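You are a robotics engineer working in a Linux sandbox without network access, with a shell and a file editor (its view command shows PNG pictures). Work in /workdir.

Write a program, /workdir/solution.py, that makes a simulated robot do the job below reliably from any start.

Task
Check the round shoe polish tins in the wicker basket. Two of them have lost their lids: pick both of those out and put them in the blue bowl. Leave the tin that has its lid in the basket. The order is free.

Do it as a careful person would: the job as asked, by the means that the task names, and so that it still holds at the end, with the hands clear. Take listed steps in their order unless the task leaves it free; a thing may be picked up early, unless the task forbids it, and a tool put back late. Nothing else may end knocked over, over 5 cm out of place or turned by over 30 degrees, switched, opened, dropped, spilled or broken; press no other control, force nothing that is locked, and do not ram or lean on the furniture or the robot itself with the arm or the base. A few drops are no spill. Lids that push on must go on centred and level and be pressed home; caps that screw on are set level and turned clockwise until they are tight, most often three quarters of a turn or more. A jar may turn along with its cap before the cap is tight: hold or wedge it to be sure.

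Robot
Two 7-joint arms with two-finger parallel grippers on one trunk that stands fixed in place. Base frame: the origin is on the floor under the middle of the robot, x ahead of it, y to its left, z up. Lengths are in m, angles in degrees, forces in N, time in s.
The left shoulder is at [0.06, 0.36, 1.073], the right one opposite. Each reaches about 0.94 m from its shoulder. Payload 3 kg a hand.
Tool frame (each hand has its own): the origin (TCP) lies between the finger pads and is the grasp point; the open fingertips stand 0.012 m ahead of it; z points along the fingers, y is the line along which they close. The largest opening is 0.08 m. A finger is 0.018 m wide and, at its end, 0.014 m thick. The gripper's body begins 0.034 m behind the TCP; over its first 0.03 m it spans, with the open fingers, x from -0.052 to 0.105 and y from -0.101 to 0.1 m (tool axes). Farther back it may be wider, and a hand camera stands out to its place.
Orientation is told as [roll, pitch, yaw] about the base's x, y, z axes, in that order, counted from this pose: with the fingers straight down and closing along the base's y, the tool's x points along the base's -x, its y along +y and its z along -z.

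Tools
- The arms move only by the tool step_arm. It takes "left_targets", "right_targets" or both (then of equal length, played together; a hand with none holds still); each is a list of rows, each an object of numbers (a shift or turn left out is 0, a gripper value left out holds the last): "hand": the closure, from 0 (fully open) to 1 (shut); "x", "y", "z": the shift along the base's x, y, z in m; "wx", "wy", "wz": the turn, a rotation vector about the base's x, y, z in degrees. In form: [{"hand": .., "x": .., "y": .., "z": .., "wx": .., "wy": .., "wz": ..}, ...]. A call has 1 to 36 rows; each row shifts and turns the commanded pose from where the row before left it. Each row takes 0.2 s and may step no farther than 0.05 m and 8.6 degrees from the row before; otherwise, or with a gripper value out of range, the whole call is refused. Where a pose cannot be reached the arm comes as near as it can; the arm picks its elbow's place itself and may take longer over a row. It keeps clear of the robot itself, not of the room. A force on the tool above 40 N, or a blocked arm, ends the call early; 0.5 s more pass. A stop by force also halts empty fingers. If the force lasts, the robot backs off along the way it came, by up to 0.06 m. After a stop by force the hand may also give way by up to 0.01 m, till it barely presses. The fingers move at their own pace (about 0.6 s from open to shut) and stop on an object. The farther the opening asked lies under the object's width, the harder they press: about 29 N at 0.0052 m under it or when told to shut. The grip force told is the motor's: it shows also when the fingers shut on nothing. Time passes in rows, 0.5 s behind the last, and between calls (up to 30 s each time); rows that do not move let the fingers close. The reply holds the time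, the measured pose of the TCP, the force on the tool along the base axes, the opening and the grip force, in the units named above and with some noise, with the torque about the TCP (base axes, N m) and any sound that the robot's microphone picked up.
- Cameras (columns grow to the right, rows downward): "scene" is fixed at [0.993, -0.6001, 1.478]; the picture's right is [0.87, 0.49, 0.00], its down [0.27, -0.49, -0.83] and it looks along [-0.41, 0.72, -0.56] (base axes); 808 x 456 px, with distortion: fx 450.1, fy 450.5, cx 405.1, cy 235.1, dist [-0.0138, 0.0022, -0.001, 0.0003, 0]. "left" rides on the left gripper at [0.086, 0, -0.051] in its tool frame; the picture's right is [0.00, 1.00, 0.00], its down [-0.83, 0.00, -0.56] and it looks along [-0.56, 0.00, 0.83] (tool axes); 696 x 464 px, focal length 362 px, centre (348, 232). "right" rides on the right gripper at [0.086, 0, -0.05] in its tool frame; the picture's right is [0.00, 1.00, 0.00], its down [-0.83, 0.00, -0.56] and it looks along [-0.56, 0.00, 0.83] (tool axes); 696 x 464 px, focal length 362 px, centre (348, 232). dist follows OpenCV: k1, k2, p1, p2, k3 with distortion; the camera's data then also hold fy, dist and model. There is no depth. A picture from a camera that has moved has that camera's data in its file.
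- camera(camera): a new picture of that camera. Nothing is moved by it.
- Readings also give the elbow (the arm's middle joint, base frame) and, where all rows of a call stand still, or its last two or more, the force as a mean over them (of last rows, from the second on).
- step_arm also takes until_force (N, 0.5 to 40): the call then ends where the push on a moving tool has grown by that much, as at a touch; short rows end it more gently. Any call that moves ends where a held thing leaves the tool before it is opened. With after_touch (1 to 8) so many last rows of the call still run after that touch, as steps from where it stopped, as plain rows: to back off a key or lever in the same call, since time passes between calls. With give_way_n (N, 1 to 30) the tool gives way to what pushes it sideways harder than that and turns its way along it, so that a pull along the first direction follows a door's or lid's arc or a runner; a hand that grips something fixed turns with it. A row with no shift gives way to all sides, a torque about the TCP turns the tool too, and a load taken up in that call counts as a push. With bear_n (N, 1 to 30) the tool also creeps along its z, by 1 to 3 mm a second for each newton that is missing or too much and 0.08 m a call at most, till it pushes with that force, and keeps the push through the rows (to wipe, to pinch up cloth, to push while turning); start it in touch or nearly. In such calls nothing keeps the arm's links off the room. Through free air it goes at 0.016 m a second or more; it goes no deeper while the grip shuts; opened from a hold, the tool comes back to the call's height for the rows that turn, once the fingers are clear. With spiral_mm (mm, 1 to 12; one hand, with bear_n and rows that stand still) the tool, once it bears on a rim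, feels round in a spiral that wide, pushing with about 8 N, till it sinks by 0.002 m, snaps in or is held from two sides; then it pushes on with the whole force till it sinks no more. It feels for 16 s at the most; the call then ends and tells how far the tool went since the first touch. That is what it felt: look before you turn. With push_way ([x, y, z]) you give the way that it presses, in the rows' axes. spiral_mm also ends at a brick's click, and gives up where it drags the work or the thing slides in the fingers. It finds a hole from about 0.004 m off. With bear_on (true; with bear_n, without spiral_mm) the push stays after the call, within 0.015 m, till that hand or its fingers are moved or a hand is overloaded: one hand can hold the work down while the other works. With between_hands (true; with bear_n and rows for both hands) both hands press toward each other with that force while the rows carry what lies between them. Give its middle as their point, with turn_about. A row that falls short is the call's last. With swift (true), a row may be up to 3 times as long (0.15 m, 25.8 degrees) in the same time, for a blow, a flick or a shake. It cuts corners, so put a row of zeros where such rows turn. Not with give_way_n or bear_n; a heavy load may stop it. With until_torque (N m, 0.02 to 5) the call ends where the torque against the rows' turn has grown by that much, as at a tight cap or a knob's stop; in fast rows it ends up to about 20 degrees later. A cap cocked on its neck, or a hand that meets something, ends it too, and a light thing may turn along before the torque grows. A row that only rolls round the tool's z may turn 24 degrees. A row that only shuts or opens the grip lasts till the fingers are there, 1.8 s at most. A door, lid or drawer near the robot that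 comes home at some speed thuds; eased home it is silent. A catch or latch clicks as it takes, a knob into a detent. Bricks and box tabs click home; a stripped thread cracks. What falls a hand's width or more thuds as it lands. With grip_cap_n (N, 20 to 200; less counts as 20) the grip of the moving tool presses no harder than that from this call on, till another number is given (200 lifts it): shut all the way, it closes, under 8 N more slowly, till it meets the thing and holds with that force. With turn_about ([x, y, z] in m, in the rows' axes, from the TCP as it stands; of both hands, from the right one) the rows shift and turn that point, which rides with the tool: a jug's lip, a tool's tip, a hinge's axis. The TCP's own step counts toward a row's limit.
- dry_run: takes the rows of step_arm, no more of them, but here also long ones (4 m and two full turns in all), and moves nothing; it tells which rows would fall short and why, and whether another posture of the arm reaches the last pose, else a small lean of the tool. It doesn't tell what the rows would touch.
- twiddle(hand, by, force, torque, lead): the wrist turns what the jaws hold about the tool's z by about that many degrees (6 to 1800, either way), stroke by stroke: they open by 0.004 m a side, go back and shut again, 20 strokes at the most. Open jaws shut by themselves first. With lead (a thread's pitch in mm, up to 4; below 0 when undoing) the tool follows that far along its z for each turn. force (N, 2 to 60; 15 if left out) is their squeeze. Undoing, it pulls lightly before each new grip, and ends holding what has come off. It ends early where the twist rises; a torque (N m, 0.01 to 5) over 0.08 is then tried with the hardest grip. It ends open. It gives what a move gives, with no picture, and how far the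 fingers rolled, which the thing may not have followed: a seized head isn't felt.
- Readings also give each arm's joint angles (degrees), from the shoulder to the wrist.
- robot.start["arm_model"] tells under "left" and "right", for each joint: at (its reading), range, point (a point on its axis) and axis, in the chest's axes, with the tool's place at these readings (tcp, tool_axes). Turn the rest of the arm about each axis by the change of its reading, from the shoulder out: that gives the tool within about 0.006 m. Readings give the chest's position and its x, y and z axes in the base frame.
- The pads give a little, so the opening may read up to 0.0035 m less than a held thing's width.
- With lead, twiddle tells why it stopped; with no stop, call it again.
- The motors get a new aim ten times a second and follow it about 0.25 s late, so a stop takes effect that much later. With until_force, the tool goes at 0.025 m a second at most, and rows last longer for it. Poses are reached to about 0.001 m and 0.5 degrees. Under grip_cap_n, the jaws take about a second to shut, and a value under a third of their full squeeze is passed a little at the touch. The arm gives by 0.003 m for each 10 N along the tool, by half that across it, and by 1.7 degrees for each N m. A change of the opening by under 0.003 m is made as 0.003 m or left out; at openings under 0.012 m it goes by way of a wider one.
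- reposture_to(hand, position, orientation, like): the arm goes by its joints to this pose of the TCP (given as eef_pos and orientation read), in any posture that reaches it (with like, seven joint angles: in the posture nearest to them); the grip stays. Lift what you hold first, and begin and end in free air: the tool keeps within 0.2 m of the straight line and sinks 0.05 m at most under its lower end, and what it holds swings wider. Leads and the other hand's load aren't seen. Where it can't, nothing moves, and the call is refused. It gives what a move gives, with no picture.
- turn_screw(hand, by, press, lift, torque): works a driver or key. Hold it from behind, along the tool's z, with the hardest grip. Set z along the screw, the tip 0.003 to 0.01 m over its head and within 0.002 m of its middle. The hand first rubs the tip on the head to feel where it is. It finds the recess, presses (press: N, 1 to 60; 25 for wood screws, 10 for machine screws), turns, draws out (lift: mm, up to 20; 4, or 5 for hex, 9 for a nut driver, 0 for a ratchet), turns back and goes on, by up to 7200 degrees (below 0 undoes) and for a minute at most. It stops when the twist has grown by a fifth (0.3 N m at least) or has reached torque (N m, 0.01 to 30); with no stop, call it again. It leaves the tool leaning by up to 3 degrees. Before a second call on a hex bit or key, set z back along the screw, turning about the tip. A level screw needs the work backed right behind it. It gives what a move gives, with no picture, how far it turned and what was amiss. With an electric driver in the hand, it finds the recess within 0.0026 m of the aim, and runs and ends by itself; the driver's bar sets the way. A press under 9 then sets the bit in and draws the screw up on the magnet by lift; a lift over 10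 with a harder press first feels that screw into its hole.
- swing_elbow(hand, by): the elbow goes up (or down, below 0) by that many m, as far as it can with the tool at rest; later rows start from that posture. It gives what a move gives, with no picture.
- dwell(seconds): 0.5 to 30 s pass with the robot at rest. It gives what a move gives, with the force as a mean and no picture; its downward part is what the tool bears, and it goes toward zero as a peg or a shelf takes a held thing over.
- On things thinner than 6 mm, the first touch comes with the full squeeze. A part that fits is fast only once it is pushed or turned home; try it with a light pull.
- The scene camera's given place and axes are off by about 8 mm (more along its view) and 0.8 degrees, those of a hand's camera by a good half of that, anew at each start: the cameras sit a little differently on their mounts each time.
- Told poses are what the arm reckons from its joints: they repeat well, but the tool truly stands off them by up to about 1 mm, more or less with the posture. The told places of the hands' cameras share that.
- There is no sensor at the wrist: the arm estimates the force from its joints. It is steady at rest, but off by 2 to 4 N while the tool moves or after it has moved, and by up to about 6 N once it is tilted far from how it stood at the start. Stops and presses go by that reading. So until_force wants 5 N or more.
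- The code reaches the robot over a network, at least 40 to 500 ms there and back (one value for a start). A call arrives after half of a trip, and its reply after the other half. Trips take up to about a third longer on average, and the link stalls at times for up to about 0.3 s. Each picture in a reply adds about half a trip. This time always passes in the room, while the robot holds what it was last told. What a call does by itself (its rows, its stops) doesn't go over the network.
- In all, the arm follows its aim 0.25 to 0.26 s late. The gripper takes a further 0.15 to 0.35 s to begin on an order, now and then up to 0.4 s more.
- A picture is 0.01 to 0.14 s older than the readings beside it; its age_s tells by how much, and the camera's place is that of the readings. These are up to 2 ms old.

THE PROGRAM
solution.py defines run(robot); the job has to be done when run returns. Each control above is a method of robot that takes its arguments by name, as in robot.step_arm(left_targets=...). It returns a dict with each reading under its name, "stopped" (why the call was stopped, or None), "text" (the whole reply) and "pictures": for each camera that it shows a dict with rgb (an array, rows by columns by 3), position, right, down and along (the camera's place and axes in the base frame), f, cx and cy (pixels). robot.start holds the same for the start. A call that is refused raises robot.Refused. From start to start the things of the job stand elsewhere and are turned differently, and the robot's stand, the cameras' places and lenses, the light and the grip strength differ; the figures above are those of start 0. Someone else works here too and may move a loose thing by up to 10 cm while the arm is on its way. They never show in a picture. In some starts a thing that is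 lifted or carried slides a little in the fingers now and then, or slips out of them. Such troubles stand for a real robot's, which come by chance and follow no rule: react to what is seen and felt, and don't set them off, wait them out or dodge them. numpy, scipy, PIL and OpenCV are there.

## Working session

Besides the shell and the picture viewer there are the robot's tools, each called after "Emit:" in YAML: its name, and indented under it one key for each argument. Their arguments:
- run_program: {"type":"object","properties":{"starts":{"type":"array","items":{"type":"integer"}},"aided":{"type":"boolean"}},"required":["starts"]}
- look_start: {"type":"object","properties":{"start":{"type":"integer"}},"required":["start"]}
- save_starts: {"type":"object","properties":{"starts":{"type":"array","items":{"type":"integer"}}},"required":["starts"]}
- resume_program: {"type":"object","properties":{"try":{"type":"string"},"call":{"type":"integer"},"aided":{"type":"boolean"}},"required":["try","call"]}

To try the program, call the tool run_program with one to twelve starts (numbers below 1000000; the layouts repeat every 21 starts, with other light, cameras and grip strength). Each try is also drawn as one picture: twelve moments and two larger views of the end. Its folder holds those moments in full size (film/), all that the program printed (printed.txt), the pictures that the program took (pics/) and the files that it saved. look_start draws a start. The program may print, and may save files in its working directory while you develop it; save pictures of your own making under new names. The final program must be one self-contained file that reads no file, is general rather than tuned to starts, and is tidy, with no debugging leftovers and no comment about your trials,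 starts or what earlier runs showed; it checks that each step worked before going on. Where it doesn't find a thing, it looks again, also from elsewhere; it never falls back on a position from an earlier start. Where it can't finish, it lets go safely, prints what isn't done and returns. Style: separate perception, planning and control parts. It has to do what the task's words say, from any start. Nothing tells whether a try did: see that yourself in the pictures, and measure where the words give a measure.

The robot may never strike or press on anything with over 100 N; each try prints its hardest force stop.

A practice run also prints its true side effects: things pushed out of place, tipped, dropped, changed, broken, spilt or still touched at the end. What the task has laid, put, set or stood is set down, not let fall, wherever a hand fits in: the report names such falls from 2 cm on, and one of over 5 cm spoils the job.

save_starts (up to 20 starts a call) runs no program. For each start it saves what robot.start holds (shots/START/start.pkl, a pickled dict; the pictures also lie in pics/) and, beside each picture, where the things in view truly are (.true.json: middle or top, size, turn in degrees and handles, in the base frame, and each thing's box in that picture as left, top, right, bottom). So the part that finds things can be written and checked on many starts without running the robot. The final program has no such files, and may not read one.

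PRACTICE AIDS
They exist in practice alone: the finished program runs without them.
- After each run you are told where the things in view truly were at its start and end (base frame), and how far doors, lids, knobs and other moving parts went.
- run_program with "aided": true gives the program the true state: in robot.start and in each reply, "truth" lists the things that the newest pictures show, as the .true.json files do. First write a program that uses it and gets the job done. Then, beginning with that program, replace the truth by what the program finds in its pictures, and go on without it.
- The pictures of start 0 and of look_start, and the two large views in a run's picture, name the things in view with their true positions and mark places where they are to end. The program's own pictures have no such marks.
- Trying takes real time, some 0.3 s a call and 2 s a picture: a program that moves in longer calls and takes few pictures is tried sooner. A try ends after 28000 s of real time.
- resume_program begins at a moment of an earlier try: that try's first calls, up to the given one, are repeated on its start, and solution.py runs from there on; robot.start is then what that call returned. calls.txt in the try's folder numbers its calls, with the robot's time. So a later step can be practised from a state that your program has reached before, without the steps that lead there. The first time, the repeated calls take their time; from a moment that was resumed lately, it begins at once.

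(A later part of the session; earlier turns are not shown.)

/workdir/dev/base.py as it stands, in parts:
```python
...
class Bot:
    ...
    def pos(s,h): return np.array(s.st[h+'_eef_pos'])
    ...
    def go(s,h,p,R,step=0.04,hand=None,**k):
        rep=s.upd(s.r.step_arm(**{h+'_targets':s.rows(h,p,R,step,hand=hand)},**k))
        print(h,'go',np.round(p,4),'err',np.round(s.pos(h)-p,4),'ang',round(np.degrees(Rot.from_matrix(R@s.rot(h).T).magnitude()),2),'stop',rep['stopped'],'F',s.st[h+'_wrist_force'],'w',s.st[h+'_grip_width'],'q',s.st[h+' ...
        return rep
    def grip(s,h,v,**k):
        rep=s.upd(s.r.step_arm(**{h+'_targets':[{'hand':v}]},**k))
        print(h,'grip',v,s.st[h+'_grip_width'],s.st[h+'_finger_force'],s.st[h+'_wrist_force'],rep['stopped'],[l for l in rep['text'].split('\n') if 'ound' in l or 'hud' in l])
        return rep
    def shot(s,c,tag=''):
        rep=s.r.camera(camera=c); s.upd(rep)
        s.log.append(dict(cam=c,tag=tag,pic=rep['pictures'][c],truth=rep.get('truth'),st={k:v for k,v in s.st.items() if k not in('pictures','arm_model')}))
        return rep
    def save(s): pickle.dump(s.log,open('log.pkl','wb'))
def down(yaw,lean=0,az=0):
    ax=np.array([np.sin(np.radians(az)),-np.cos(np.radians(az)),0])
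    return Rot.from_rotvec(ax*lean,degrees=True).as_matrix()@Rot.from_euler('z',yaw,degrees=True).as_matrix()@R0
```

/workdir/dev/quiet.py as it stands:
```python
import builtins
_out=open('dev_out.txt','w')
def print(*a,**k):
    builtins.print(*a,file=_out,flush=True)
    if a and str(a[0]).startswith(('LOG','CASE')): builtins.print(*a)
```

Emit:
run_program:
  starts: [9,51,93,114]
  aided: true

```text
start 9: the program ran to its end; ended at 57 s after 34 calls; force stops 0; side effects: welcome basket was pushed out of place; brown shoe polish tin was let fall 3 cm into its place; picture: runs/006_start9/film.png
truly, at the start (base frame, m): brown shoe polish tin middle [0.715, -0.105, 0.875], turned -90.0 degrees; drip bowl middle [0.685, 0.358, 0.915], turned -53.0 degrees; brown shoe polish tin middle [0.748, -0.18, 0.875], turned -90.0 degrees; black shoe polish tin lid middle [0.692, -0.238, 0.883], turned -90.0 degrees; black shoe polish tin middle [0.692, -0.238, 0.875], turned -90.0 degrees; welcome basket middle [0.73, -0.16, 0.882], turned -90.0 degrees; tap aerator middle [0.905, 0.29, 0.872], turned -90.0 degrees; gold ring middle [0.905, 0.34, 0.868], turned -90.0 degrees
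truly, at the end (base frame, m): brown shoe polish tin middle [0.665, -0.019, 0.886], turned -127.0 degrees; drip bowl middle [0.685, 0.358, 0.915], turned -53.0 degrees; brown shoe polish tin middle [0.671, -0.081, 0.875], turned -91.0 degrees; black shoe polish tin lid middle [0.639, -0.148, 0.883], turned -88.0 degrees; black shoe polish tin middle [0.639, -0.148, 0.875], turned -88.0 degrees; welcome basket middle [0.68, -0.086, 0.882], turned -110.0 degrees; cleaning tray middle [0.945, 0.19, 0.867], turned -90.0 degrees; make-up brush middle [0.897, 0.11, 0.872], turned -2.0 degrees; toothbrush middle [0.94, 0.11, 0.873], turned -90.0 degrees; rechargeable cell middle [0.94, -0.239, 0.871], turned -90.0 degrees; rechargeable cell middle [0.94, -0.192, 0.871], turned -90.0 degrees; battery tray middle [0.94, -0.17, 0.866], turned -90.0 degrees; comb middle [0.99, 0.105, 0.867], turned -90.0 degrees; rechargeable cell middle [0.94, -0.145, 0.871], turned -90.0 degrees
truly, parts that move: UV steriliser start button slides from 0 (shut) to 2 (open) mm: -0 at the start, -0 to -0 on the way, -0 at the end
CASE 2 {'pitch': 0, 'op': 0.07, 'up': 0}
LOG left bowl [0.6846, 0.3588, 1.0401] [('brown', [0.665, -0.019, 0.886], 18), ('drip ', [0.685, 0.358, 0.915], 0), ('brown', [0.671, -0.081, 0.875], 0)]
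LOG left touch [0.6852, 0.3587, 0.9383] [('brown', [0.665, -0.019, 0.886], 18), ('drip ', [0.685, 0.358, 0.915], 0), ('brown', [0.671, -0.081, 0.875], 0)]
LOG left after [0.6849, 0.3576, 1.0507] [('brown', [0.665, -0.019, 0.886], 18), ('drip ', [0.685, 0.358, 0.915], 0), ('brown', [0.671, -0.081, 0.875], 0)]
CASE 2 {'pitch': 0, 'op': 0.07, 'up': 0}

start 51: the program ran to its end; ended at 57 s after 34 calls; force stops 0; side effects: brown shoe polish tin was let fall 5 cm into its place; picture: runs/006_start51/film.png
truly, at the start (base frame, m): brown shoe polish tin middle [0.715, -0.105, 0.875], turned -90.0 degrees; drip bowl middle [0.685, 0.358, 0.915], turned -54.0 degrees; brown shoe polish tin middle [0.748, -0.18, 0.875], turned -90.0 degrees; black shoe polish tin lid middle [0.692, -0.238, 0.883], turned -90.0 degrees; black shoe polish tin middle [0.692, -0.238, 0.875], turned -90.0 degrees; welcome basket middle [0.73, -0.16, 0.882], turned -90.0 degrees
truly, at the end (base frame, m): brown shoe polish tin middle [0.664, 0.363, 0.874], turned -51.0 degrees; drip bowl middle [0.676, 0.36, 0.915], turned -53.0 degrees; brown shoe polish tin middle [0.748, -0.18, 0.875], turned -90.0 degrees; black shoe polish tin lid middle [0.692, -0.238, 0.883], turned -90.0 degrees; black shoe polish tin middle [0.692, -0.238, 0.875], turned -90.0 degrees; gold ring middle [0.905, 0.34, 0.868], turned -90.0 degrees; tap aerator middle [0.905, 0.29, 0.872], turned -90.0 degrees; welcome basket middle [0.73, -0.16, 0.882], turned -90.0 degrees; yellow sponge middle [0.94, 0.51, 0.876]; bangle middle [0.975, 0.32, 0.868], turned -90.0 degrees; shower rose middle [0.97, 0.235, 0.872], turned -90.0 degrees; cleaning tray middle [0.945, 0.19, 0.867],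 turned -90.0 degrees; make-up brush middle [0.897, 0.11, 0.872], turned -2.0 degrees; toothbrush middle [0.94, 0.11, 0.873], turned -90.0 degrees; rechargeable cell middle [0.94, -0.239, 0.871], turned -90.0 degrees; rechargeable cell middle [0.94, -0.192, 0.871], turned -90.0 degrees
truly, parts that move: UV steriliser start button slides from 0 (shut) to 2 (open) mm: -0 at the start, -0 to -0 on the way, -0 at the end; ultrasonic cleaner timer turns from 0 (shut) to 120 (open) degrees: 0 at the start, 0 to 0 on the way, 0 at the end
CASE 0 {'pitch': 40, 'op': 0, 'up': 0}
LOG left bowl [0.6854, 0.3576, 1.0398] [('brown', [0.681, 0.359, 1.034], 40), ('drip ', [0.685, 0.358, 0.915], 0), ('brown', [0.748, -0.18, 0.875], 0)]
LOG left touch [0.6848, 0.357, 0.938] [('brown', [0.681, 0.358, 0.932], 40), ('drip ', [0.685, 0.358, 0.915], 0), ('brown', [0.748, -0.18, 0.875], 0)]
LOG left after [0.6848, 0.359, 1.0499] [('brown', [0.664, 0.363, 0.874], 0), ('drip ', [0.676, 0.36, 0.915], 0), ('brown', [0.748, -0.18, 0.875], 0)]
CASE 0 {'pitch': 40, 'op': 0, 'up': 0}

start 93: the program ran to its end; ended at 49 s after 34 calls; force stops 0; side effects: none; picture: runs/006_start93/film.png
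truly, at the start (base frame, m): brown shoe polish tin middle [0.715, -0.105, 0.875], turned -90.0 degrees; drip bowl middle [0.685, 0.358, 0.915], turned -54.0 degrees; brown shoe polish tin middle [0.748, -0.18, 0.875], turned -90.0 degrees; black shoe polish tin lid middle [0.692, -0.238, 0.883], turned -90.0 degrees; black shoe polish tin middle [0.692, -0.238, 0.875], turned -90.0 degrees; welcome basket middle [0.73, -0.16, 0.882], turned -90.0 degrees
truly, at the end (base frame, m): brown shoe polish tin middle [0.681, 0.1, 0.87], turned 15.0 degrees; drip bowl middle [0.685, 0.358, 0.915], turned -54.0 degrees; brown shoe polish tin middle [0.748, -0.18, 0.875], turned -90.0 degrees; black shoe polish tin lid middle [0.692, -0.238, 0.883], turned -90.0 degrees; black shoe polish tin middle [0.692, -0.238, 0.875], turned -90.0 degrees; gold ring middle [0.905, 0.34, 0.868], turned -90.0 degrees; tap aerator middle [0.905, 0.29, 0.872], turned -90.0 degrees; welcome basket middle [0.73, -0.16, 0.882], turned -90.0 degrees; yellow sponge middle [0.94, 0.51, 0.876]; bangle middle [0.975, 0.32, 0.868], turned -90.0 degrees; shower rose middle [0.97, 0.235, 0.872], turned -90.0 degrees; cleaning tray middle [0.945, 0.19, 0.867], turned -90.0 degrees; make-up brush middle [0.897, 0.11, 0.872], turned -2.0 degrees; toothbrush middle [0.94, 0.11, 0.873], turned -90.0 degrees; rechargeable cell middle [0.94, -0.239, 0.871], turned -90.0 degrees; rechargeable cell middle [0.94, -0.192, 0.871], turned -90.0 degrees
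truly, parts that move: UV steriliser start button slides from 0 (shut) to 2 (open) mm: -0 at the start, -0 to -0 on the way, -0 at the end; ultrasonic cleaner timer turns from 0 (shut) to 120 (open) degrees: 0 at the start, 0 to 0 on the way, 0 at the end
CASE 3 {'pitch': 0, 'op': 0, 'up': 0.008}
LOG left bowl [0.685, 0.3586, 1.0403] [('brown', [0.681, 0.1, 0.87], 0), ('drip ', [0.685, 0.358, 0.915], 0), ('brown', [0.748, -0.18, 0.875], 0)]
LOG left touch [0.6851, 0.3582, 0.9462] [('brown', [0.681, 0.1, 0.87], 0), ('drip ', [0.685, 0.358, 0.915], 0), ('brown', [0.748, -0.18, 0.875], 0)]
LOG left after [0.6855, 0.3584, 1.0501] [('brown', [0.681, 0.1, 0.87], 0), ('drip ', [0.685, 0.358, 0.915], 0), ('brown', [0.748, -0.18, 0.875], 0)]
CASE 3 {'pitch': 0, 'op': 0, 'up': 0.008}

start 114: the program ran to its end; ended at 50 s after 34 calls; force stops 0; side effects: brown shoe polish tin was dropped, not set down; brown shoe polish tin was let fall 6 cm into its place; picture: runs/006_start114/film.png
truly, at the start (base frame, m): brown shoe polish tin middle [0.715, -0.105, 0.875], turned -90.0 degrees; drip bowl middle [0.685, 0.358, 0.915], turned -54.0 degrees; brown shoe polish tin middle [0.748, -0.18, 0.875], turned -90.0 degrees; black shoe polish tin lid middle [0.692, -0.238, 0.883], turned -90.0 degrees; black shoe polish tin middle [0.692, -0.238, 0.875], turned -90.0 degrees; welcome basket middle [0.73, -0.16, 0.882], turned -90.0 degrees
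truly, at the end (base frame, m): brown shoe polish tin middle [0.675, 0.36, 0.874], turned 16.0 degrees; drip bowl middle [0.685, 0.358, 0.915], turned -54.0 degrees; brown shoe polish tin middle [0.748, -0.18, 0.875], turned -90.0 degrees; black shoe polish tin lid middle [0.692, -0.238, 0.883], turned -90.0 degrees; black shoe polish tin middle [0.692, -0.238, 0.875], turned -90.0 degrees; gold ring middle [0.905, 0.34, 0.868], turned -90.0 degrees; tap aerator middle [0.905, 0.29, 0.872], turned -90.0 degrees; welcome basket middle [0.73, -0.16, 0.882], turned -90.0 degrees; yellow sponge middle [0.94, 0.51, 0.876]; bangle middle [0.975, 0.32, 0.868], turned -90.0 degrees; shower rose middle [0.97, 0.235, 0.872], turned -90.0 degrees; cleaning tray middle [0.945, 0.19, 0.867], turned -90.0 degrees; make-up brush middle [0.897, 0.11, 0.872], turned -2.0 degrees; toothbrush middle [0.94, 0.11, 0.873], turned -90.0 degrees; rechargeable cell middle [0.94, -0.239, 0.871], turned -90.0 degrees; rechargeable cell middle [0.94, -0.192, 0.871], turned -90.0 degrees
truly, parts that move: UV steriliser start button slides from 0 (shut) to 2 (open) mm: -0 at the start, -0 to -0 on the way, -0 at the end; ultrasonic cleaner timer turns from 0 (shut) to 120 (open) degrees: 0 at the start, 0 to 0 on the way, 0 at the end
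CASE 1 {'pitch': 25, 'op': 0, 'up': 0}
LOG left bowl [0.6848, 0.3586, 1.0402] [('brown', [0.682, 0.36, 1.033], 26), ('drip ', [0.685, 0.358, 0.915], 0), ('brown', [0.748, -0.18, 0.875], 0)]
LOG left touch [0.684, 0.3581, 0.9385] [('brown', [0.682, 0.359, 0.931], 26), ('drip ', [0.685, 0.358, 0.915], 0), ('brown', [0.748, -0.18, 0.875], 0)]
LOG left after [0.6858, 0.3582, 1.0494] [('brown', [0.675, 0.36, 0.874], 0), ('drip ', [0.685, 0.358, 0.915], 0), ('brown', [0.748, -0.18, 0.875], 0)]
CASE 1 {'pitch': 25, 'op': 0, 'up': 0}
```

```bash
cd /workdir; for s in 9 93; do grep -E "^(left|right) (go|grip)" runs/006_start$s/dev_out.txt | sed 's/ F \[.*\] w / w /; s/the commanded pose[a-z ,'"'"']*//' | cut -c1-220 | sed -n '7,8p;12,19p'; echo; done; python3 - <<'E'
import cv2,numpy as np,glob
a=cv2.imread('/workdir/runs/006_start9/film.png')
cv2.imwrite('/tmp/g.jpg',a[:600])
E
```

```text
right go [0.68 0.1  0.95] err [ 0.0008 -0.0001 -0.0005] ang 0.22 stop None w 0.0 q [26.3, 51.5, 17.6, 59.8, -14.5, 70.6, -17.5] t 14.0 []
right go [0.68 0.1  0.87] err [-0.0003 -0.0004  0.0024] ang 0.22 stop stopped in row 2 (right hand): the force on the tool changed by as much as was asked; 0.0 q [26.4, 56.1, 16.5, 63.0, -15.4, 62.7, -16.9] t 18.4 []
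left go [0.66 0.15 1.1 ] err [ 0.0001  0.0002 -0.0003] ang 0.22 stop None w 0.0801 q [10.2, 14.7, 10.3, 95.1, -2.8, 70.6, -78.8] t 28.1 []
left go [0.68 0.1  1.05] err [ 0.0002 -0.0002  0.0004] ang 0.47 stop None w 0.0801 q [3.7, 24.7, 23.0, 89.6, -9.8, 68.0, -171.7] t 31.5 []
left go [0.68 0.1  0.94] err [-0.0011 -0.0007 -0.0004] ang 0.1 stop None w 0.0801 q [4.4, 31.0, 21.5, 97.1, -13.6, 54.5, -169.0] t 32.9 []
left go [ 0.688 -0.08   0.91 ] err [0.0003 0.0009 0.0015] ang 0.54 stop None w 0.0801 q [22.0, 52.5, 21.0, 64.7, -18.5, 65.7, -156.7] t 35.0 []
left go [ 0.688 -0.08   0.879] err [-0.0003  0.0002  0.0126] ang 0.41 stop stopped in row 1 (left hand): the force on the tool changed by as much as was asked; 0.0801 q [21.9, 53.8, 21.0, 65.5, -18.7, 63.5, -156.7] t 36.
left grip 1 0.0721 38.9 [0.6, -2.1, 2.2] None []
left go [0.68 0.1  1.04] err [-0.0002 -0.0004 -0.0004] ang 0.17 stop None w 0.0 q [2.2, 25.3, 24.8, 90.8, -11.4, 66.5, -170.3] t 45.7 []
left go [0.685 0.358 1.04 ] err [-0.0004  0.0008  0.0001] ang 0.14 stop None w 0.0 q [-17.3, 15.4, 19.0, 103.8, -5.7, 61.8, -196.1] t 47.8 []

right go [0.68 0.1  0.95] err [-0.0004  0.0012  0.0005] ang 0.33 stop None w 0.0712 q [24.3, 51.8, 21.2, 60.1, -17.3, 70.7, -16.5] t 15.0 []
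right go [0.68 0.1  0.87] err [0.0003 0.0005 0.0062] ang 0.25 stop stopped in row 3 (right hand): the force on the tool changed by as much as was asked; 0.0708 q [24.8, 56.8, 19.7, 61.9, -18.2, 64.2, -15.9] t 19.0 []
left go [0.66 0.15 1.1 ] err [-0.0011 -0.0003 -0.0011] ang 0.25 stop None w 0.08 q [10.1, 14.6, 10.4, 95.4, -2.7, 70.4, -79.1] t 28.5 []
left go [0.68 0.1  1.05] err [ 0.0003  0.0004 -0.0004] ang 0.32 stop None w 0.08 q [3.6, 24.3, 22.9, 90.5, -9.9, 67.0, -171.4] t 31.8 []
left go [0.68 0.1  0.94] err [-0.0006 -0.0001  0.0003] ang 0.25 stop None w 0.08 q [4.2, 31.1, 21.6, 96.8, -13.3, 54.8, -169.2] t 33.0 []
left go [0.68 0.1  0.91] err [ 0.001  -0.0004  0.0005] ang 0.17 stop None w 0.08 q [4.6, 33.8, 21.0, 97.2, -14.6, 51.8, -168.5] t 34.1 []
left go [0.68  0.1   0.874] err [-0.0001  0.0008 -0.0002] ang 0.17 stop None w 0.08 q [5.0, 36.9, 20.2, 98.0, -16.0, 48.1, -167.6] t 36.2 []
left grip 1 0.07 32.2 [-0.5, -0.8, 1.8] None []
left go [0.68 0.1  1.04] err [ 0.0002 -0.0001  0.0004] ang 0.41 stop stopped in row 5 (left hand): the held thing left the tool; 0.0284 q [4.5, 24.9, 22.2, 90.7, -10.5, 66.5, -171.0] t 40.1 []
left go [0.685 0.358 1.04 ] err [0.     0.0006 0.0003] ang 0.36 stop None w 0.0 q [-14.9, 15.4, 16.4, 103.6, -4.5, 61.9, -197.2] t 42.2 []
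```

View /tmp/g.jpg

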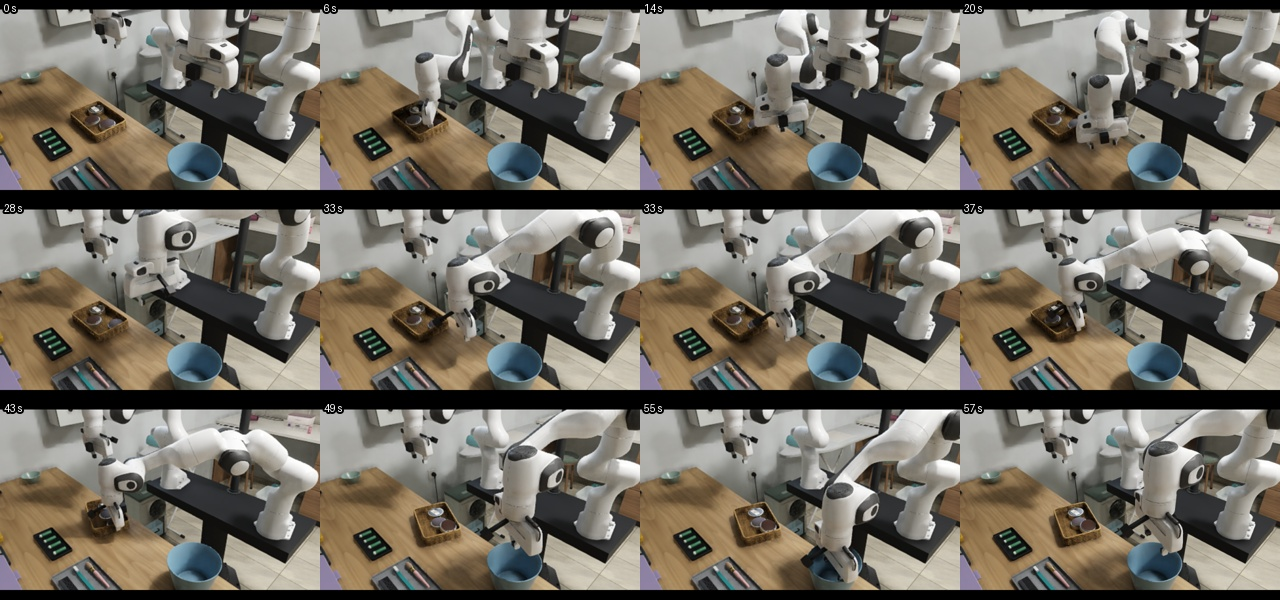

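```bash
cd /workdir; for r in 005_start9 006_start9 006_start93 006_start51 006_start114; do echo $r; grep -E "^(left|right) (go|grip)" runs/$r/dev_out.txt | sed 's/ F \[.*\] w / w /; s/the commanded pose[a-z ,'"'"']*//; s/ q \[.*\] t/ t/' | cut -c1-200 | sed -n '5,8p'; done
cat > dev/exp4.py <<'E'
def where(rep,name,near):
    c=[t for t in rep['truth'] if t['name']==name]
    return min(c,key=lambda t:np.linalg.norm(np.array(t['centre'])-near)) if c else None
def run(robot):
    b=Bot(robot); T=robot.start['truth']; TIN='brown shoe polish tin'
    tins=sorted({tuple(t['centre']) for t in T if t['name']==TIN},key=lambda c:-c[1])
    try:
        t=np.array(tins[0]); yaw=-45; z=0.879
        b.go('right',[t[0]-0.05,t[1],1.05],down(0))
        for k in range(5):
            b.go('right',[t[0],t[1],0.96],down(yaw)); o=where(b.shot('right','hover'),TIN,t); t=np.array(o['centre'])
            if o['tilt'] not in(0,180): print('LOG tilted',o); break
            b.go('right',[t[0],t[1],0.91],down(yaw))
            if b.go('right',[t[0],t[1],t[2]+0.004],down(yaw),until_force=6)['stopped']: print('LOG blocked'); break
            b.grip('right',1); t0=b.st['clock']; line=f"LOG grasp {k} F {b.st['right_finger_force']} w {b.st['right_grip_width']}:"
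            lost=False
            for p in [[t[0],t[1],0.935],[0.68,0.05,0.935],[0.66,0.12,0.935],[0.68,0.05,0.935],[0.67,0.08,0.885]]:
                rep=b.go('right',p,down(yaw))
                if rep['stopped'] or b.st['right_grip_width']<0.05:
                    o=where(b.shot('right','lost'),TIN,b.pos('right'))
                    line+=f" LOST t+{b.st['clock']-t0:.1f} tcp {b.pos('right')} -> {o and (o['centre'],o['tilt'])}"; lost=True; break
                o=where(b.shot('right','c'),TIN,p); d=(np.array(o['centre'])-b.pos('right'))*1000
                line+=f" [{d[0]:.0f},{d[1]:.0f},{d[2]:.0f}|{o['tilt']}|{b.st['right_grip_width']*1000:.1f}]"
            print(line)
            if not lost: b.go('right',[0.67,0.08,0.87],down(yaw),until_force=6)
            b.grip('right',0)
            p=b.pos('right'); b.go('right',[p[0],p[1],1.0],down(yaw)); t=np.array(where(b.shot('right','after'),TIN,p)['centre'])
    finally:
        b.save()
E
cat dev/quiet.py dev/base.py dev/exp4.py > solution.py
```

```text
005_start9
right grip 1 0.0711 39.0 [-0.2, 0.0, 1.9] None []
right go [ 0.715 -0.105  0.95 ] err [-0.0001 -0.0001 -0.0005] ang 0.14 stop None w 0.0711 t 10.4 []
right go [0.68 0.1  0.95] err [-0.0002  0.0013  0.0002] ang 0.14 stop None w 0.0711 t 14.4 []
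right go [0.68 0.1  0.87] err [0.0005 0.0003 0.0032] ang 0.25 stop stopped in row 3 (right hand): the force on the tool changed by as much as was asked; 0.0711 t 18.6 []
006_start9
right grip 1 0.0 30.5 [0.5, -0.7, 1.4] None []
right go [ 0.693 -0.084  0.95 ] err [-0.0003 -0.0001  0.0007] ang 0.24 stop None w 0.0 t 10.1 []
right go [0.68 0.1  0.95] err [ 0.0008 -0.0001 -0.0005] ang 0.22 stop None w 0.0 t 14.0 []
right go [0.68 0.1  0.87] err [-0.0003 -0.0004  0.0024] ang 0.22 stop stopped in row 2 (right hand): the force on the tool changed by as much as was asked; 0.0 t 18.4 []
006_start93
right grip 1 0.0712 32.1 [0.4, -0.4, 2.4] None []
right go [ 0.715 -0.105  0.95 ] err [-0.0003 -0.0001  0.0001] ang 0.36 stop None w 0.0712 t 11.2 []
right go [0.68 0.1  0.95] err [-0.0004  0.0012  0.0005] ang 0.33 stop None w 0.0712 t 15.0 []
right go [0.68 0.1  0.87] err [0.0003 0.0005 0.0062] ang 0.25 stop stopped in row 3 (right hand): the force on the tool changed by as much as was asked; 0.0708 t 19.0 []
006_start51
right grip 1 0.071 37.2 [0.7, 0.0, 0.2] None []
right go [ 0.715 -0.105  0.95 ] err [ 0.0002  0.0002 -0.001 ] ang 0.1 stop None w 0.071 t 12.7 []
right go [0.68 0.1  0.95] err [ 0.0003 -0.0002  0.0013] ang 0.51 stop None w 0.071 t 16.9 []
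right go [0.68 0.1  0.87] err [0.0003 0.0001 0.0041] ang 0.24 stop stopped in row 3 (right hand): the force on the tool changed by as much as was asked; 0.071 t 21.2 []
006_start114
right grip 1 0.0711 38.5 [-0.6, 0.6, 0.8] None []
right go [ 0.715 -0.105  0.95 ] err [-0.0009  0.0002 -0.0001] ang 0.32 stop None w 0.0707 t 11.7 []
right go [0.68 0.1  0.95] err [ 0.0005 -0.0005 -0.0009] ang 0.3 stop None w 0.0707 t 15.4 []
right go [0.68 0.1  0.87] err [ 0.0003 -0.0003  0.0056] ang 0.1 stop stopped in row 2 (right hand): the force on the tool changed by as much as was asked; 0.0707 t 19.4 []
```

Emit:
run_program:
  starts: [9,30,93,135,156,177]
  aided: true

```text
start 9: the program ran to its end; ended at 9 s after 5 calls; force stops 0; side effects: none; picture: runs/007_start9/film.png
truly, at the start (base frame, m): brown shoe polish tin middle [0.715, -0.105, 0.875], turned -90.0 degrees; drip bowl middle [0.685, 0.358, 0.915], turned -53.0 degrees; brown shoe polish tin middle [0.748, -0.18, 0.875], turned -90.0 degrees; black shoe polish tin lid middle [0.692, -0.238, 0.883], turned -90.0 degrees; black shoe polish tin middle [0.692, -0.238, 0.875], turned -90.0 degrees; welcome basket middle [0.73, -0.16, 0.882], turned -90.0 degrees; tap aerator middle [0.905, 0.29, 0.872], turned -90.0 degrees; gold ring middle [0.905, 0.34, 0.868], turned -90.0 degrees
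truly, at the end (base frame, m): brown shoe polish tin middle [0.742, -0.091, 0.875], turned -89.0 degrees; drip bowl middle [0.685, 0.358, 0.915], turned -53.0 degrees; brown shoe polish tin middle [0.748, -0.18, 0.875], turned -90.0 degrees; welcome basket middle [0.73, -0.16, 0.882], turned -90.0 degrees; black shoe polish tin lid middle [0.692, -0.238, 0.883], turned -90.0 degrees; black shoe polish tin middle [0.692, -0.238, 0.875], turned -90.0 degrees; rechargeable cell middle [0.94, -0.098, 0.871], turned -90.0 degrees; rechargeable cell middle [0.94, -0.145, 0.871], turned -90.0 degrees; battery tray middle [0.94, -0.17, 0.866], turned -90.0 degrees; rechargeable cell middle [0.94, -0.192, 0.871], turned -90.0 degrees; rechargeable cell middle [0.94, -0.239, 0.871], turned -90.0 degrees; make-up brush middle [0.897, 0.11, 0.872], turned -2.0 degrees; toothbrush middle [0.94, 0.11, 0.873], turned -90.0 degrees; comb middle [0.99, 0.105, 0.867], turned -90.0 degrees; cleaning tray middle [0.945, 0.19, 0.867], turned -90.0 degrees; UV steriliser start button middle [1.109, -0.075, 0.882], slid to -0.0 (shut 0.0, open 0.002)
truly, parts that move: UV steriliser start button slides from 0 (shut) to 2 (open) mm: -0 at the start, -0 to -0 on the way, -0 at the end
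LOG blocked

start 30: the program ran to its end; ended at 80 s after 84 calls; force stops 0; side effects: none; picture: runs/007_start30/film.png
truly, at the start (base frame, m): brown shoe polish tin middle [0.715, -0.105, 0.875], turned -90.0 degrees; drip bowl middle [0.685, 0.358, 0.915], turned -54.0 degrees; brown shoe polish tin middle [0.748, -0.18, 0.875], turned -90.0 degrees; black shoe polish tin lid middle [0.692, -0.238, 0.883], turned -90.0 degrees; black shoe polish tin middle [0.692, -0.238, 0.875], turned -90.0 degrees; welcome basket middle [0.73, -0.16, 0.882], turned -90.0 degrees
truly, at the end (base frame, m): brown shoe polish tin middle [0.671, 0.08, 0.87], turned -81.0 degrees; drip bowl middle [0.685, 0.358, 0.915], turned -54.0 degrees; brown shoe polish tin middle [0.748, -0.18, 0.875], turned -90.0 degrees; make-up brush middle [0.897, 0.11, 0.872], turned -2.0 degrees; welcome basket middle [0.73, -0.16, 0.882], turned -90.0 degrees; toothbrush middle [0.94, 0.11, 0.873], turned -90.0 degrees; cleaning tray middle [0.945, 0.19, 0.867], turned -90.0 degrees; black shoe polish tin lid middle [0.692, -0.238, 0.883], turned -90.0 degrees; tap aerator middle [0.905, 0.29, 0.872], turned -90.0 degrees; black shoe polish tin middle [0.692, -0.238, 0.875], turned -90.0 degrees; comb middle [0.991, 0.105, 0.867], turned -90.0 degrees; rechargeable cell middle [0.94, -0.098, 0.871], turned -90.0 degrees; shower rose middle [0.97, 0.235, 0.872], turned -90.0 degrees; gold ring middle [0.905, 0.34, 0.868], turned -90.0 degrees; rechargeable cell middle [0.94, -0.145, 0.871], turned -90.0 degrees; battery tray middle [0.94, -0.17, 0.866], turned -90.0 degrees
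truly, parts that move: UV steriliser start button slides from 0 (shut) to 2 (open) mm: -0 at the start, -0 to -0 on the way, -0 at the end; battery charger switch turns from -7 (shut) to 7 (open) degrees: -7 at the start, -7 to -7 on the way, -7 at the end
LOG grasp 0 F 37.4 w 0.071: [1,-1,-3|0|71.0] [1,0,-4|1|71.0] [0,-0,-4|0|71.0] LOST t+6.2 tcp [0.6801 0.049  0.935 ] -> ([0.682, 0.052, 0.87], 0)
LOG grasp 1 F 38.2 w 0.071: LOST t+1.4 tcp [0.6813 0.052  0.9353] -> ([0.682, 0.054, 0.87], 0)
LOG grasp 2 F 38.3 w 0.0707: [0,0,-3|0|70.7] [0,-0,-4|0|70.7] [1,1,-3|0|70.7] [-0,0,-4|0|70.7] [0,0,-4|0|70.7]
LOG grasp 3 F 37.9 w 0.071: [1,-0,-3|0|71.0] [1,-0,-4|0|71.0] [1,-0,-4|0|71.0] [1,-1,-3|0|71.0] [1,-1,-4|0|70.0]
LOG grasp 4 F 38.3 w 0.07: [-0,0,-4|0|70.0] [0,1,-4|0|70.0] [0,1,-4|0|70.0] [-0,0,-5|0|70.0] [1,1,-5|0|70.0]

start 93: the program ran to its end; ended at 74 s after 78 calls; force stops 0; side effects: none; picture: runs/007_start93/film.png
truly, at the start (base frame, m): brown shoe polish tin middle [0.715, -0.105, 0.875], turned -90.0 degrees; drip bowl middle [0.685, 0.358, 0.915], turned -54.0 degrees; brown shoe polish tin middle [0.748, -0.18, 0.875], turned -90.0 degrees; black shoe polish tin lid middle [0.692, -0.238, 0.883], turned -90.0 degrees; black shoe polish tin middle [0.692, -0.238, 0.875], turned -90.0 degrees; welcome basket middle [0.73, -0.16, 0.882], turned -90.0 degrees
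truly, at the end (base frame, m): brown shoe polish tin middle [0.67, 0.08, 0.87], turned -90.0 degrees; drip bowl middle [0.685, 0.358, 0.915], turned -54.0 degrees; brown shoe polish tin middle [0.748, -0.18, 0.875], turned -90.0 degrees; make-up brush middle [0.897, 0.11, 0.872], turned -2.0 degrees; welcome basket middle [0.73, -0.16, 0.882], turned -90.0 degrees; toothbrush middle [0.94, 0.11, 0.873], turned -90.0 degrees; cleaning tray middle [0.945, 0.19, 0.867], turned -90.0 degrees; black shoe polish tin lid middle [0.692, -0.238, 0.883], turned -90.0 degrees; tap aerator middle [0.905, 0.29, 0.872], turned -90.0 degrees; black shoe polish tin middle [0.692, -0.238, 0.875], turned -90.0 degrees; comb middle [0.991, 0.105, 0.867], turned -90.0 degrees; rechargeable cell middle [0.94, -0.098, 0.871], turned -90.0 degrees; shower rose middle [0.97, 0.235, 0.872], turned -90.0 degrees; rechargeable cell middle [0.94, -0.145, 0.871], turned -90.0 degrees; gold ring middle [0.905, 0.34, 0.868], turned -90.0 degrees; battery tray middle [0.94, -0.17, 0.866], turned -90.0 degrees
truly, parts that move: UV steriliser start button slides from 0 (shut) to 2 (open) mm: -0 at the start, -0 to -0 on the way, -0 at the end
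LOG grasp 0 F 32.1 w 0.0712: [-0,-0,-3|0|71.2] [-0,1,-3|0|71.2] [-0,1,-4|0|71.2] [0,0,-2|0|71.2] [-0,0,-3|0|71.2]
LOG grasp 1 F 31.8 w 0.0712: [0,0,-3|0|71.2] [-0,-0,-4|0|71.2] [-0,0,-4|0|71.2] [1,-0,-2|0|71.2] [-1,1,-4|0|71.2]
LOG grasp 2 F 32.2 w 0.0712: LOST t+1.3 tcp [0.6703 0.0805 0.9357] -> ([0.671, 0.08, 0.87], 0)
LOG grasp 3 F 31.9 w 0.0712: LOST t+1.1 tcp [0.671  0.0796 0.9352] -> ([0.672, 0.082, 0.87], 0)
LOG grasp 4 F 31.6 w 0.0712: [0,0,-4|1|71.2] [1,-0,-4|0|71.2] [0,1,-4|0|71.2] [0,-0,-4|1|71.2] [-0,1,-4|0|71.2]

start 135: the program ran to its end; ended at 83 s after 87 calls; force stops 0; side effects: none; picture: runs/007_start135/film.png
truly, at the start (base frame, m): brown shoe polish tin middle [0.715, -0.105, 0.875], turned -90.0 degrees; drip bowl middle [0.685, 0.358, 0.915], turned -54.0 degrees; brown shoe polish tin middle [0.748, -0.18, 0.875], turned -90.0 degrees; black shoe polish tin lid middle [0.692, -0.238, 0.883], turned -90.0 degrees
truly, at the end (base frame, m): brown shoe polish tin middle [0.671, 0.08, 0.87], turned -84.0 degrees; drip bowl middle [0.685, 0.358, 0.915], turned -54.0 degrees; brown shoe polish tin middle [0.748, -0.18, 0.875], turned -90.0 degrees; make-up brush middle [0.897, 0.11, 0.872], turned -2.0 degrees; welcome basket middle [0.73, -0.16, 0.882], turned -90.0 degrees; toothbrush middle [0.94, 0.11, 0.873], turned -90.0 degrees; cleaning tray middle [0.945, 0.19, 0.867], turned -90.0 degrees; black shoe polish tin lid middle [0.692, -0.238, 0.883], turned -90.0 degrees; tap aerator middle [0.905, 0.29, 0.872], turned -90.0 degrees; black shoe polish tin middle [0.692, -0.238, 0.875], turned -90.0 degrees; comb middle [0.991, 0.105, 0.867], turned -90.0 degrees; rechargeable cell middle [0.94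, -0.098, 0.871], turned -90.0 degrees; shower rose middle [0.97, 0.235, 0.872], turned -90.0 degrees; rechargeable cell middle [0.94, -0.145, 0.871], turned -90.0 degrees; gold ring middle [0.905, 0.34, 0.868], turned -90.0 degrees; battery tray middle [0.94, -0.17, 0.866], turned -90.0 degrees
truly, parts that move: UV steriliser start button slides from 0 (shut) to 2 (open) mm: -0 at the start, -0 to -0 on the way, -0 at the end
LOG grasp 0 F 35.2 w 0.0709: [-0,-0,-4|0|70.9] [0,1,-4|0|70.9] [0,0,-4|0|70.9] [1,-1,-3|0|70.9] [0,-1,-3|0|70.9]
LOG grasp 1 F 35.9 w 0.0709: LOST t+1.2 tcp [0.6711 0.0798 0.9354] -> ([0.671, 0.081, 0.87], 0)
LOG grasp 2 F 36.2 w 0.0709: [-0,-0,-4|0|70.9] [0,-2,-4|0|70.9] [-0,0,-4|0|70.9] [0,-1,-4|0|70.9] [-1,1,-4|1|70.9]
LOG grasp 3 F 35.5 w 0.0709: [0,-0,-5|0|70.9] [0,-1,-4|0|70.9] [-0,1,-5|1|70.9] [0,-1,-5|0|70.9] [0,-1,-4|0|70.9]
LOG grasp 4 F 36.3 w 0.0709: [0,0,-3|0|70.9] [1,-0,-4|0|70.5] [0,-0,-3|0|70.5] [1,-1,-4|0|70.5] [0,-1,-4|0|70.5]

start 156: the program ran to its end; ended at 82 s after 96 calls; force stops 0; side effects: none; picture: runs/007_start156/film.png
truly, at the start (base frame, m): brown shoe polish tin middle [0.715, -0.105, 0.875], turned -90.0 degrees; drip bowl middle [0.685, 0.358, 0.915], turned -54.0 degrees; brown shoe polish tin middle [0.748, -0.18, 0.875], turned -90.0 degrees; black shoe polish tin lid middle [0.692, -0.238, 0.883], turned -90.0 degrees; black shoe polish tin middle [0.692, -0.238, 0.875], turned -90.0 degrees
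truly, at the end (base frame, m): brown shoe polish tin middle [0.67, 0.079, 0.87], turned -90.0 degrees; drip bowl middle [0.685, 0.358, 0.915], turned -54.0 degrees; brown shoe polish tin middle [0.748, -0.18, 0.875], turned -90.0 degrees; make-up brush middle [0.897, 0.11, 0.872], turned -2.0 degrees; welcome basket middle [0.73, -0.16, 0.882], turned -90.0 degrees; toothbrush middle [0.94, 0.11, 0.873], turned -90.0 degrees; cleaning tray middle [0.945, 0.19, 0.867], turned -90.0 degrees; black shoe polish tin lid middle [0.692, -0.238, 0.883], turned -90.0 degrees; tap aerator middle [0.905, 0.29, 0.872], turned -90.0 degrees; black shoe polish tin middle [0.692, -0.238, 0.875], turned -90.0 degrees; rechargeable cell middle [0.94, -0.098, 0.871], turned -90.0 degrees; comb middle [0.991, 0.105, 0.867], turned -90.0 degrees; shower rose middle [0.97, 0.235, 0.872], turned -90.0 degrees; rechargeable cell middle [0.94, -0.145, 0.871], turned -90.0 degrees; gold ring middle [0.905, 0.34, 0.868], turned -90.0 degrees; battery tray middle [0.94, -0.17, 0.866], turned -90.0 degrees
truly, parts that move: UV steriliser start button slides from 0 (shut) to 2 (open) mm: -0 at the start, -0 to -0 on the way, -0 at the end
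LOG grasp 0 F 36.3 w 0.071: [-0,-0,-4|0|71.0] [-0,-0,-4|0|71.0] [0,0,-4|0|71.0] [0,-1,-3|0|71.0] [-0,-1,-4|0|71.0]
LOG grasp 1 F 35.7 w 0.071: [-1,-0,-4|0|71.0] [-0,0,-4|0|71.0] [0,1,-5|0|71.0] [-1,-1,-5|0|71.0] [-1,1,-4|0|71.0]
LOG grasp 2 F 36.2 w 0.071: [-0,-0,-3|0|71.0] [0,-0,-4|0|71.0] [0,-1,-4|0|71.0] [0,-1,-3|0|71.0] [0,-0,-4|0|71.0]
LOG grasp 3 F 35.8 w 0.071: [-1,1,-3|1|71.0] [-1,0,-3|1|71.0] [-1,1,-4|0|71.0] [-1,0,-3|0|71.0] [-0,1,-4|0|71.0]
LOG grasp 4 F 35.8 w 0.071: [0,-1,-4|1|71.0] [1,-1,-3|0|71.0] [-0,0,-4|0|71.0] [1,-1,-3|0|71.0] [0,-1,-4|0|71.0]

start 177: the program ran to its end; ended at 79 s after 96 calls; force stops 0; side effects: none; picture: runs/007_start177/film.png
truly, at the start (base frame, m): brown shoe polish tin middle [0.715, -0.105, 0.875], turned -90.0 degrees; drip bowl middle [0.685, 0.358, 0.915], turned -54.0 degrees; brown shoe polish tin middle [0.748, -0.18, 0.875], turned -90.0 degrees; black shoe polish tin lid middle [0.692, -0.238, 0.883], turned -90.0 degrees; black shoe polish tin middle [0.692, -0.238, 0.875], turned -90.0 degrees; welcome basket middle [0.73, -0.16, 0.882], turned -90.0 degrees
truly, at the end (base frame, m): brown shoe polish tin middle [0.67, 0.079, 0.87], turned -90.0 degrees; drip bowl middle [0.685, 0.358, 0.915], turned -54.0 degrees; brown shoe polish tin middle [0.748, -0.18, 0.875], turned -90.0 degrees; make-up brush middle [0.897, 0.11, 0.872], turned -2.0 degrees; welcome basket middle [0.73, -0.16, 0.882], turned -90.0 degrees; toothbrush middle [0.94, 0.11, 0.873], turned -90.0 degrees; cleaning tray middle [0.945, 0.19, 0.867], turned -90.0 degrees; black shoe polish tin lid middle [0.692, -0.238, 0.883], turned -90.0 degrees; tap aerator middle [0.905, 0.29, 0.872], turned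 -90.0 degrees; black shoe polish tin middle [0.692, -0.238, 0.875], turned -90.0 degrees; rechargeable cell middle [0.94, -0.098, 0.871], turned -90.0 degrees; comb middle [0.991, 0.105, 0.867], turned -90.0 degrees; shower rose middle [0.97, 0.235, 0.872], turned -90.0 degrees; rechargeable cell middle [0.94, -0.145, 0.871], turned -90.0 degrees; gold ring middle [0.905, 0.34, 0.868], turned -90.0 degrees; battery tray middle [0.94, -0.17, 0.866], turned -90.0 degrees
truly, parts that move: UV steriliser start button slides from 0 (shut) to 2 (open) mm: -0 at the start, -0 to -0 on the way, -0 at the end
LOG grasp 0 F 35.2 w 0.0711: [0,-1,-4|0|71.1] [-0,-1,-4|0|71.1] [0,-1,-4|1|71.1] [1,-2,-4|0|71.1] [1,-1,-4|0|71.1]
LOG grasp 1 F 35.0 w 0.0711: [-0,-0,-4|0|71.1] [-0,-0,-4|1|71.1] [0,0,-5|0|71.1] [0,0,-4|0|71.1] [-0,0,-4|0|71.1]
LOG grasp 2 F 35.2 w 0.0711: [-1,0,-3|0|71.1] [-1,1,-3|0|71.1] [-1,1,-3|0|71.1] [-0,1,-2|0|71.1] [-0,0,-3|0|71.1]
LOG grasp 3 F 34.6 w 0.0711: [-1,0,-4|0|71.1] [-1,0,-3|0|71.1] [-1,0,-3|0|71.1] [-1,1,-3|0|71.1] [-0,-0,-4|1|71.1]
LOG grasp 4 F 34.5 w 0.071: [-0,-1,-4|0|71.0] [0,-1,-4|0|71.0] [0,0,-4|0|71.0] [0,-1,-4|0|71.0] [1,-0,-4|0|71.0]
```

```bash
cd /workdir; cat > dev/exp5.py <<'E'
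def where(rep,name,near):
    c=[t for t in rep['truth'] if t['name']==name]
    return min(c,key=lambda t:np.linalg.norm(np.array(t['centre'])-near)) if c else None
def rx(a): return Rot.from_euler('x',a,degrees=True).as_matrix()
TIN='brown shoe polish tin'
def tins_of(rep): return [(t['centre'],t['tilt']) for t in rep['truth'] if t['name']==TIN]
def run(robot):
    b=Bot(robot); T=robot.start['truth']
    tins=sorted({tuple(t['centre']) for t in T if t['name']==TIN},key=lambda c:-c[1])
    bowl=np.array([t['centre'] for t in T if t['name']=='drip bowl'][0])
    def go(h,p,R,**k):
        rep=b.go(h,p,R,**k)
        if rep['stopped'] and 'left the tool' in rep['stopped']:
            b.grip(h,0); rep=b.shot('scene','lost'); b.shot('left','lost'); b.shot('right','lost')
            print('LOG LOST',h,b.pos(h),tins_of(rep)); raise StopIteration
        e=np.linalg.norm(b.pos(h)-p)
        if e>0.003: print('LOG off',h,np.round(p,3),round(e,4),rep['stopped'] and rep['stopped'][:70])
        return rep
    try:
      for k,(t,yaw) in enumerate(zip(tins,[-45,12])):
        t=np.array(t)
        go('right',[t[0]-0.05,t[1],1.05],down(0)); b.shot('right','over')
        go('right',[t[0],t[1],0.91],down(yaw)); o=where(b.shot('right','hover'),TIN,t)
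        if np.linalg.norm(o['centre']-t)>0.004: print('LOG moved',o['centre'],t); return
        go('right',[t[0],t[1],t[2]+0.004],down(yaw),until_force=6)
        b.grip('right',1)
        go('right',[t[0],t[1],0.93],down(yaw)); b.shot('right','held')
        H=np.array([min(bowl[0],0.75),bowl[1]-0.19,1.015])
        RR=rx(45)@down(90); RL=rx(-45)@down(0)
        go('right',[H[0],H[1]-0.03,0.99],down(60))
        go('right',H-0.004*RR[:,2],RR); b.shot('right','offer')
        TL=H-0.033*RL[:,2]
        go('left',TL-0.08*RL[:,2],RL,hand=0.55); b.shot('left','pre')
        go('left',TL-0.025*RL[:,2],RL); b.shot('left','pre2')
        go('left',TL,RL,until_force=6); b.shot('scene','hand'); b.shot('left','at')
        b.grip('left',1); print('LOG left grip',b.st['left_grip_width'],b.st['left_wrist_force'],b.st['right_wrist_force'])
        b.grip('right',0)
        go('right',H-0.07*RR[:,2],RR); rep=b.shot('left','taken'); print('LOG taken',b.pos('left'),tins_of(rep))
        bowl=np.array(where(b.shot('scene','b'),'drip bowl',bowl)['centre'])
        go('right',[0.65,-0.2,1.1],down(0))
        s=-0.032 if k==0 else where(b.shot('scene','b'),TIN,bowl*[1,1,0.9])['centre'][1]-bowl[1]-0.024
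        if k==1: s=np.clip(first[1]-bowl[1]-0.024,-0.034,0)
        go('left',[bowl[0],bowl[1]+0.01,1.04],RL)
        go('left',[bowl[0],bowl[1]+s,1.02],down(0)); bowl=np.array(where(b.shot('left','bowl'),'drip bowl',bowl)['centre'])
        go('left',[bowl[0],bowl[1]+s,0.97],down(0)); b.shot('left','in')
        go('left',[bowl[0],bowl[1]+s,0.939],down(0),until_force=5); rep=b.shot('left','down'); print('LOG down',b.pos('left'),tins_of(rep))
        b.grip('left',0.5); rep=b.shot('left','open'); print('LOG open',tins_of(rep))
        z=b.pos('left')[2]
        go('left',[bowl[0],bowl[1]+s+0.05,z],down(0),step=0.005); 
        go('left',[bowl[0],bowl[1],1.06],down(0)); rep=b.shot('left','after'); print('LOG after',tins_of(rep),bowl)
        first=where(rep,TIN,bowl)['centre']
        go('left',[0.62,0.3,1.12],down(0))
    except StopIteration: pass
    finally:
        b.save()
E
cat dev/quiet.py dev/base.py dev/exp5.py > solution.py
```

```text
(no output)
```

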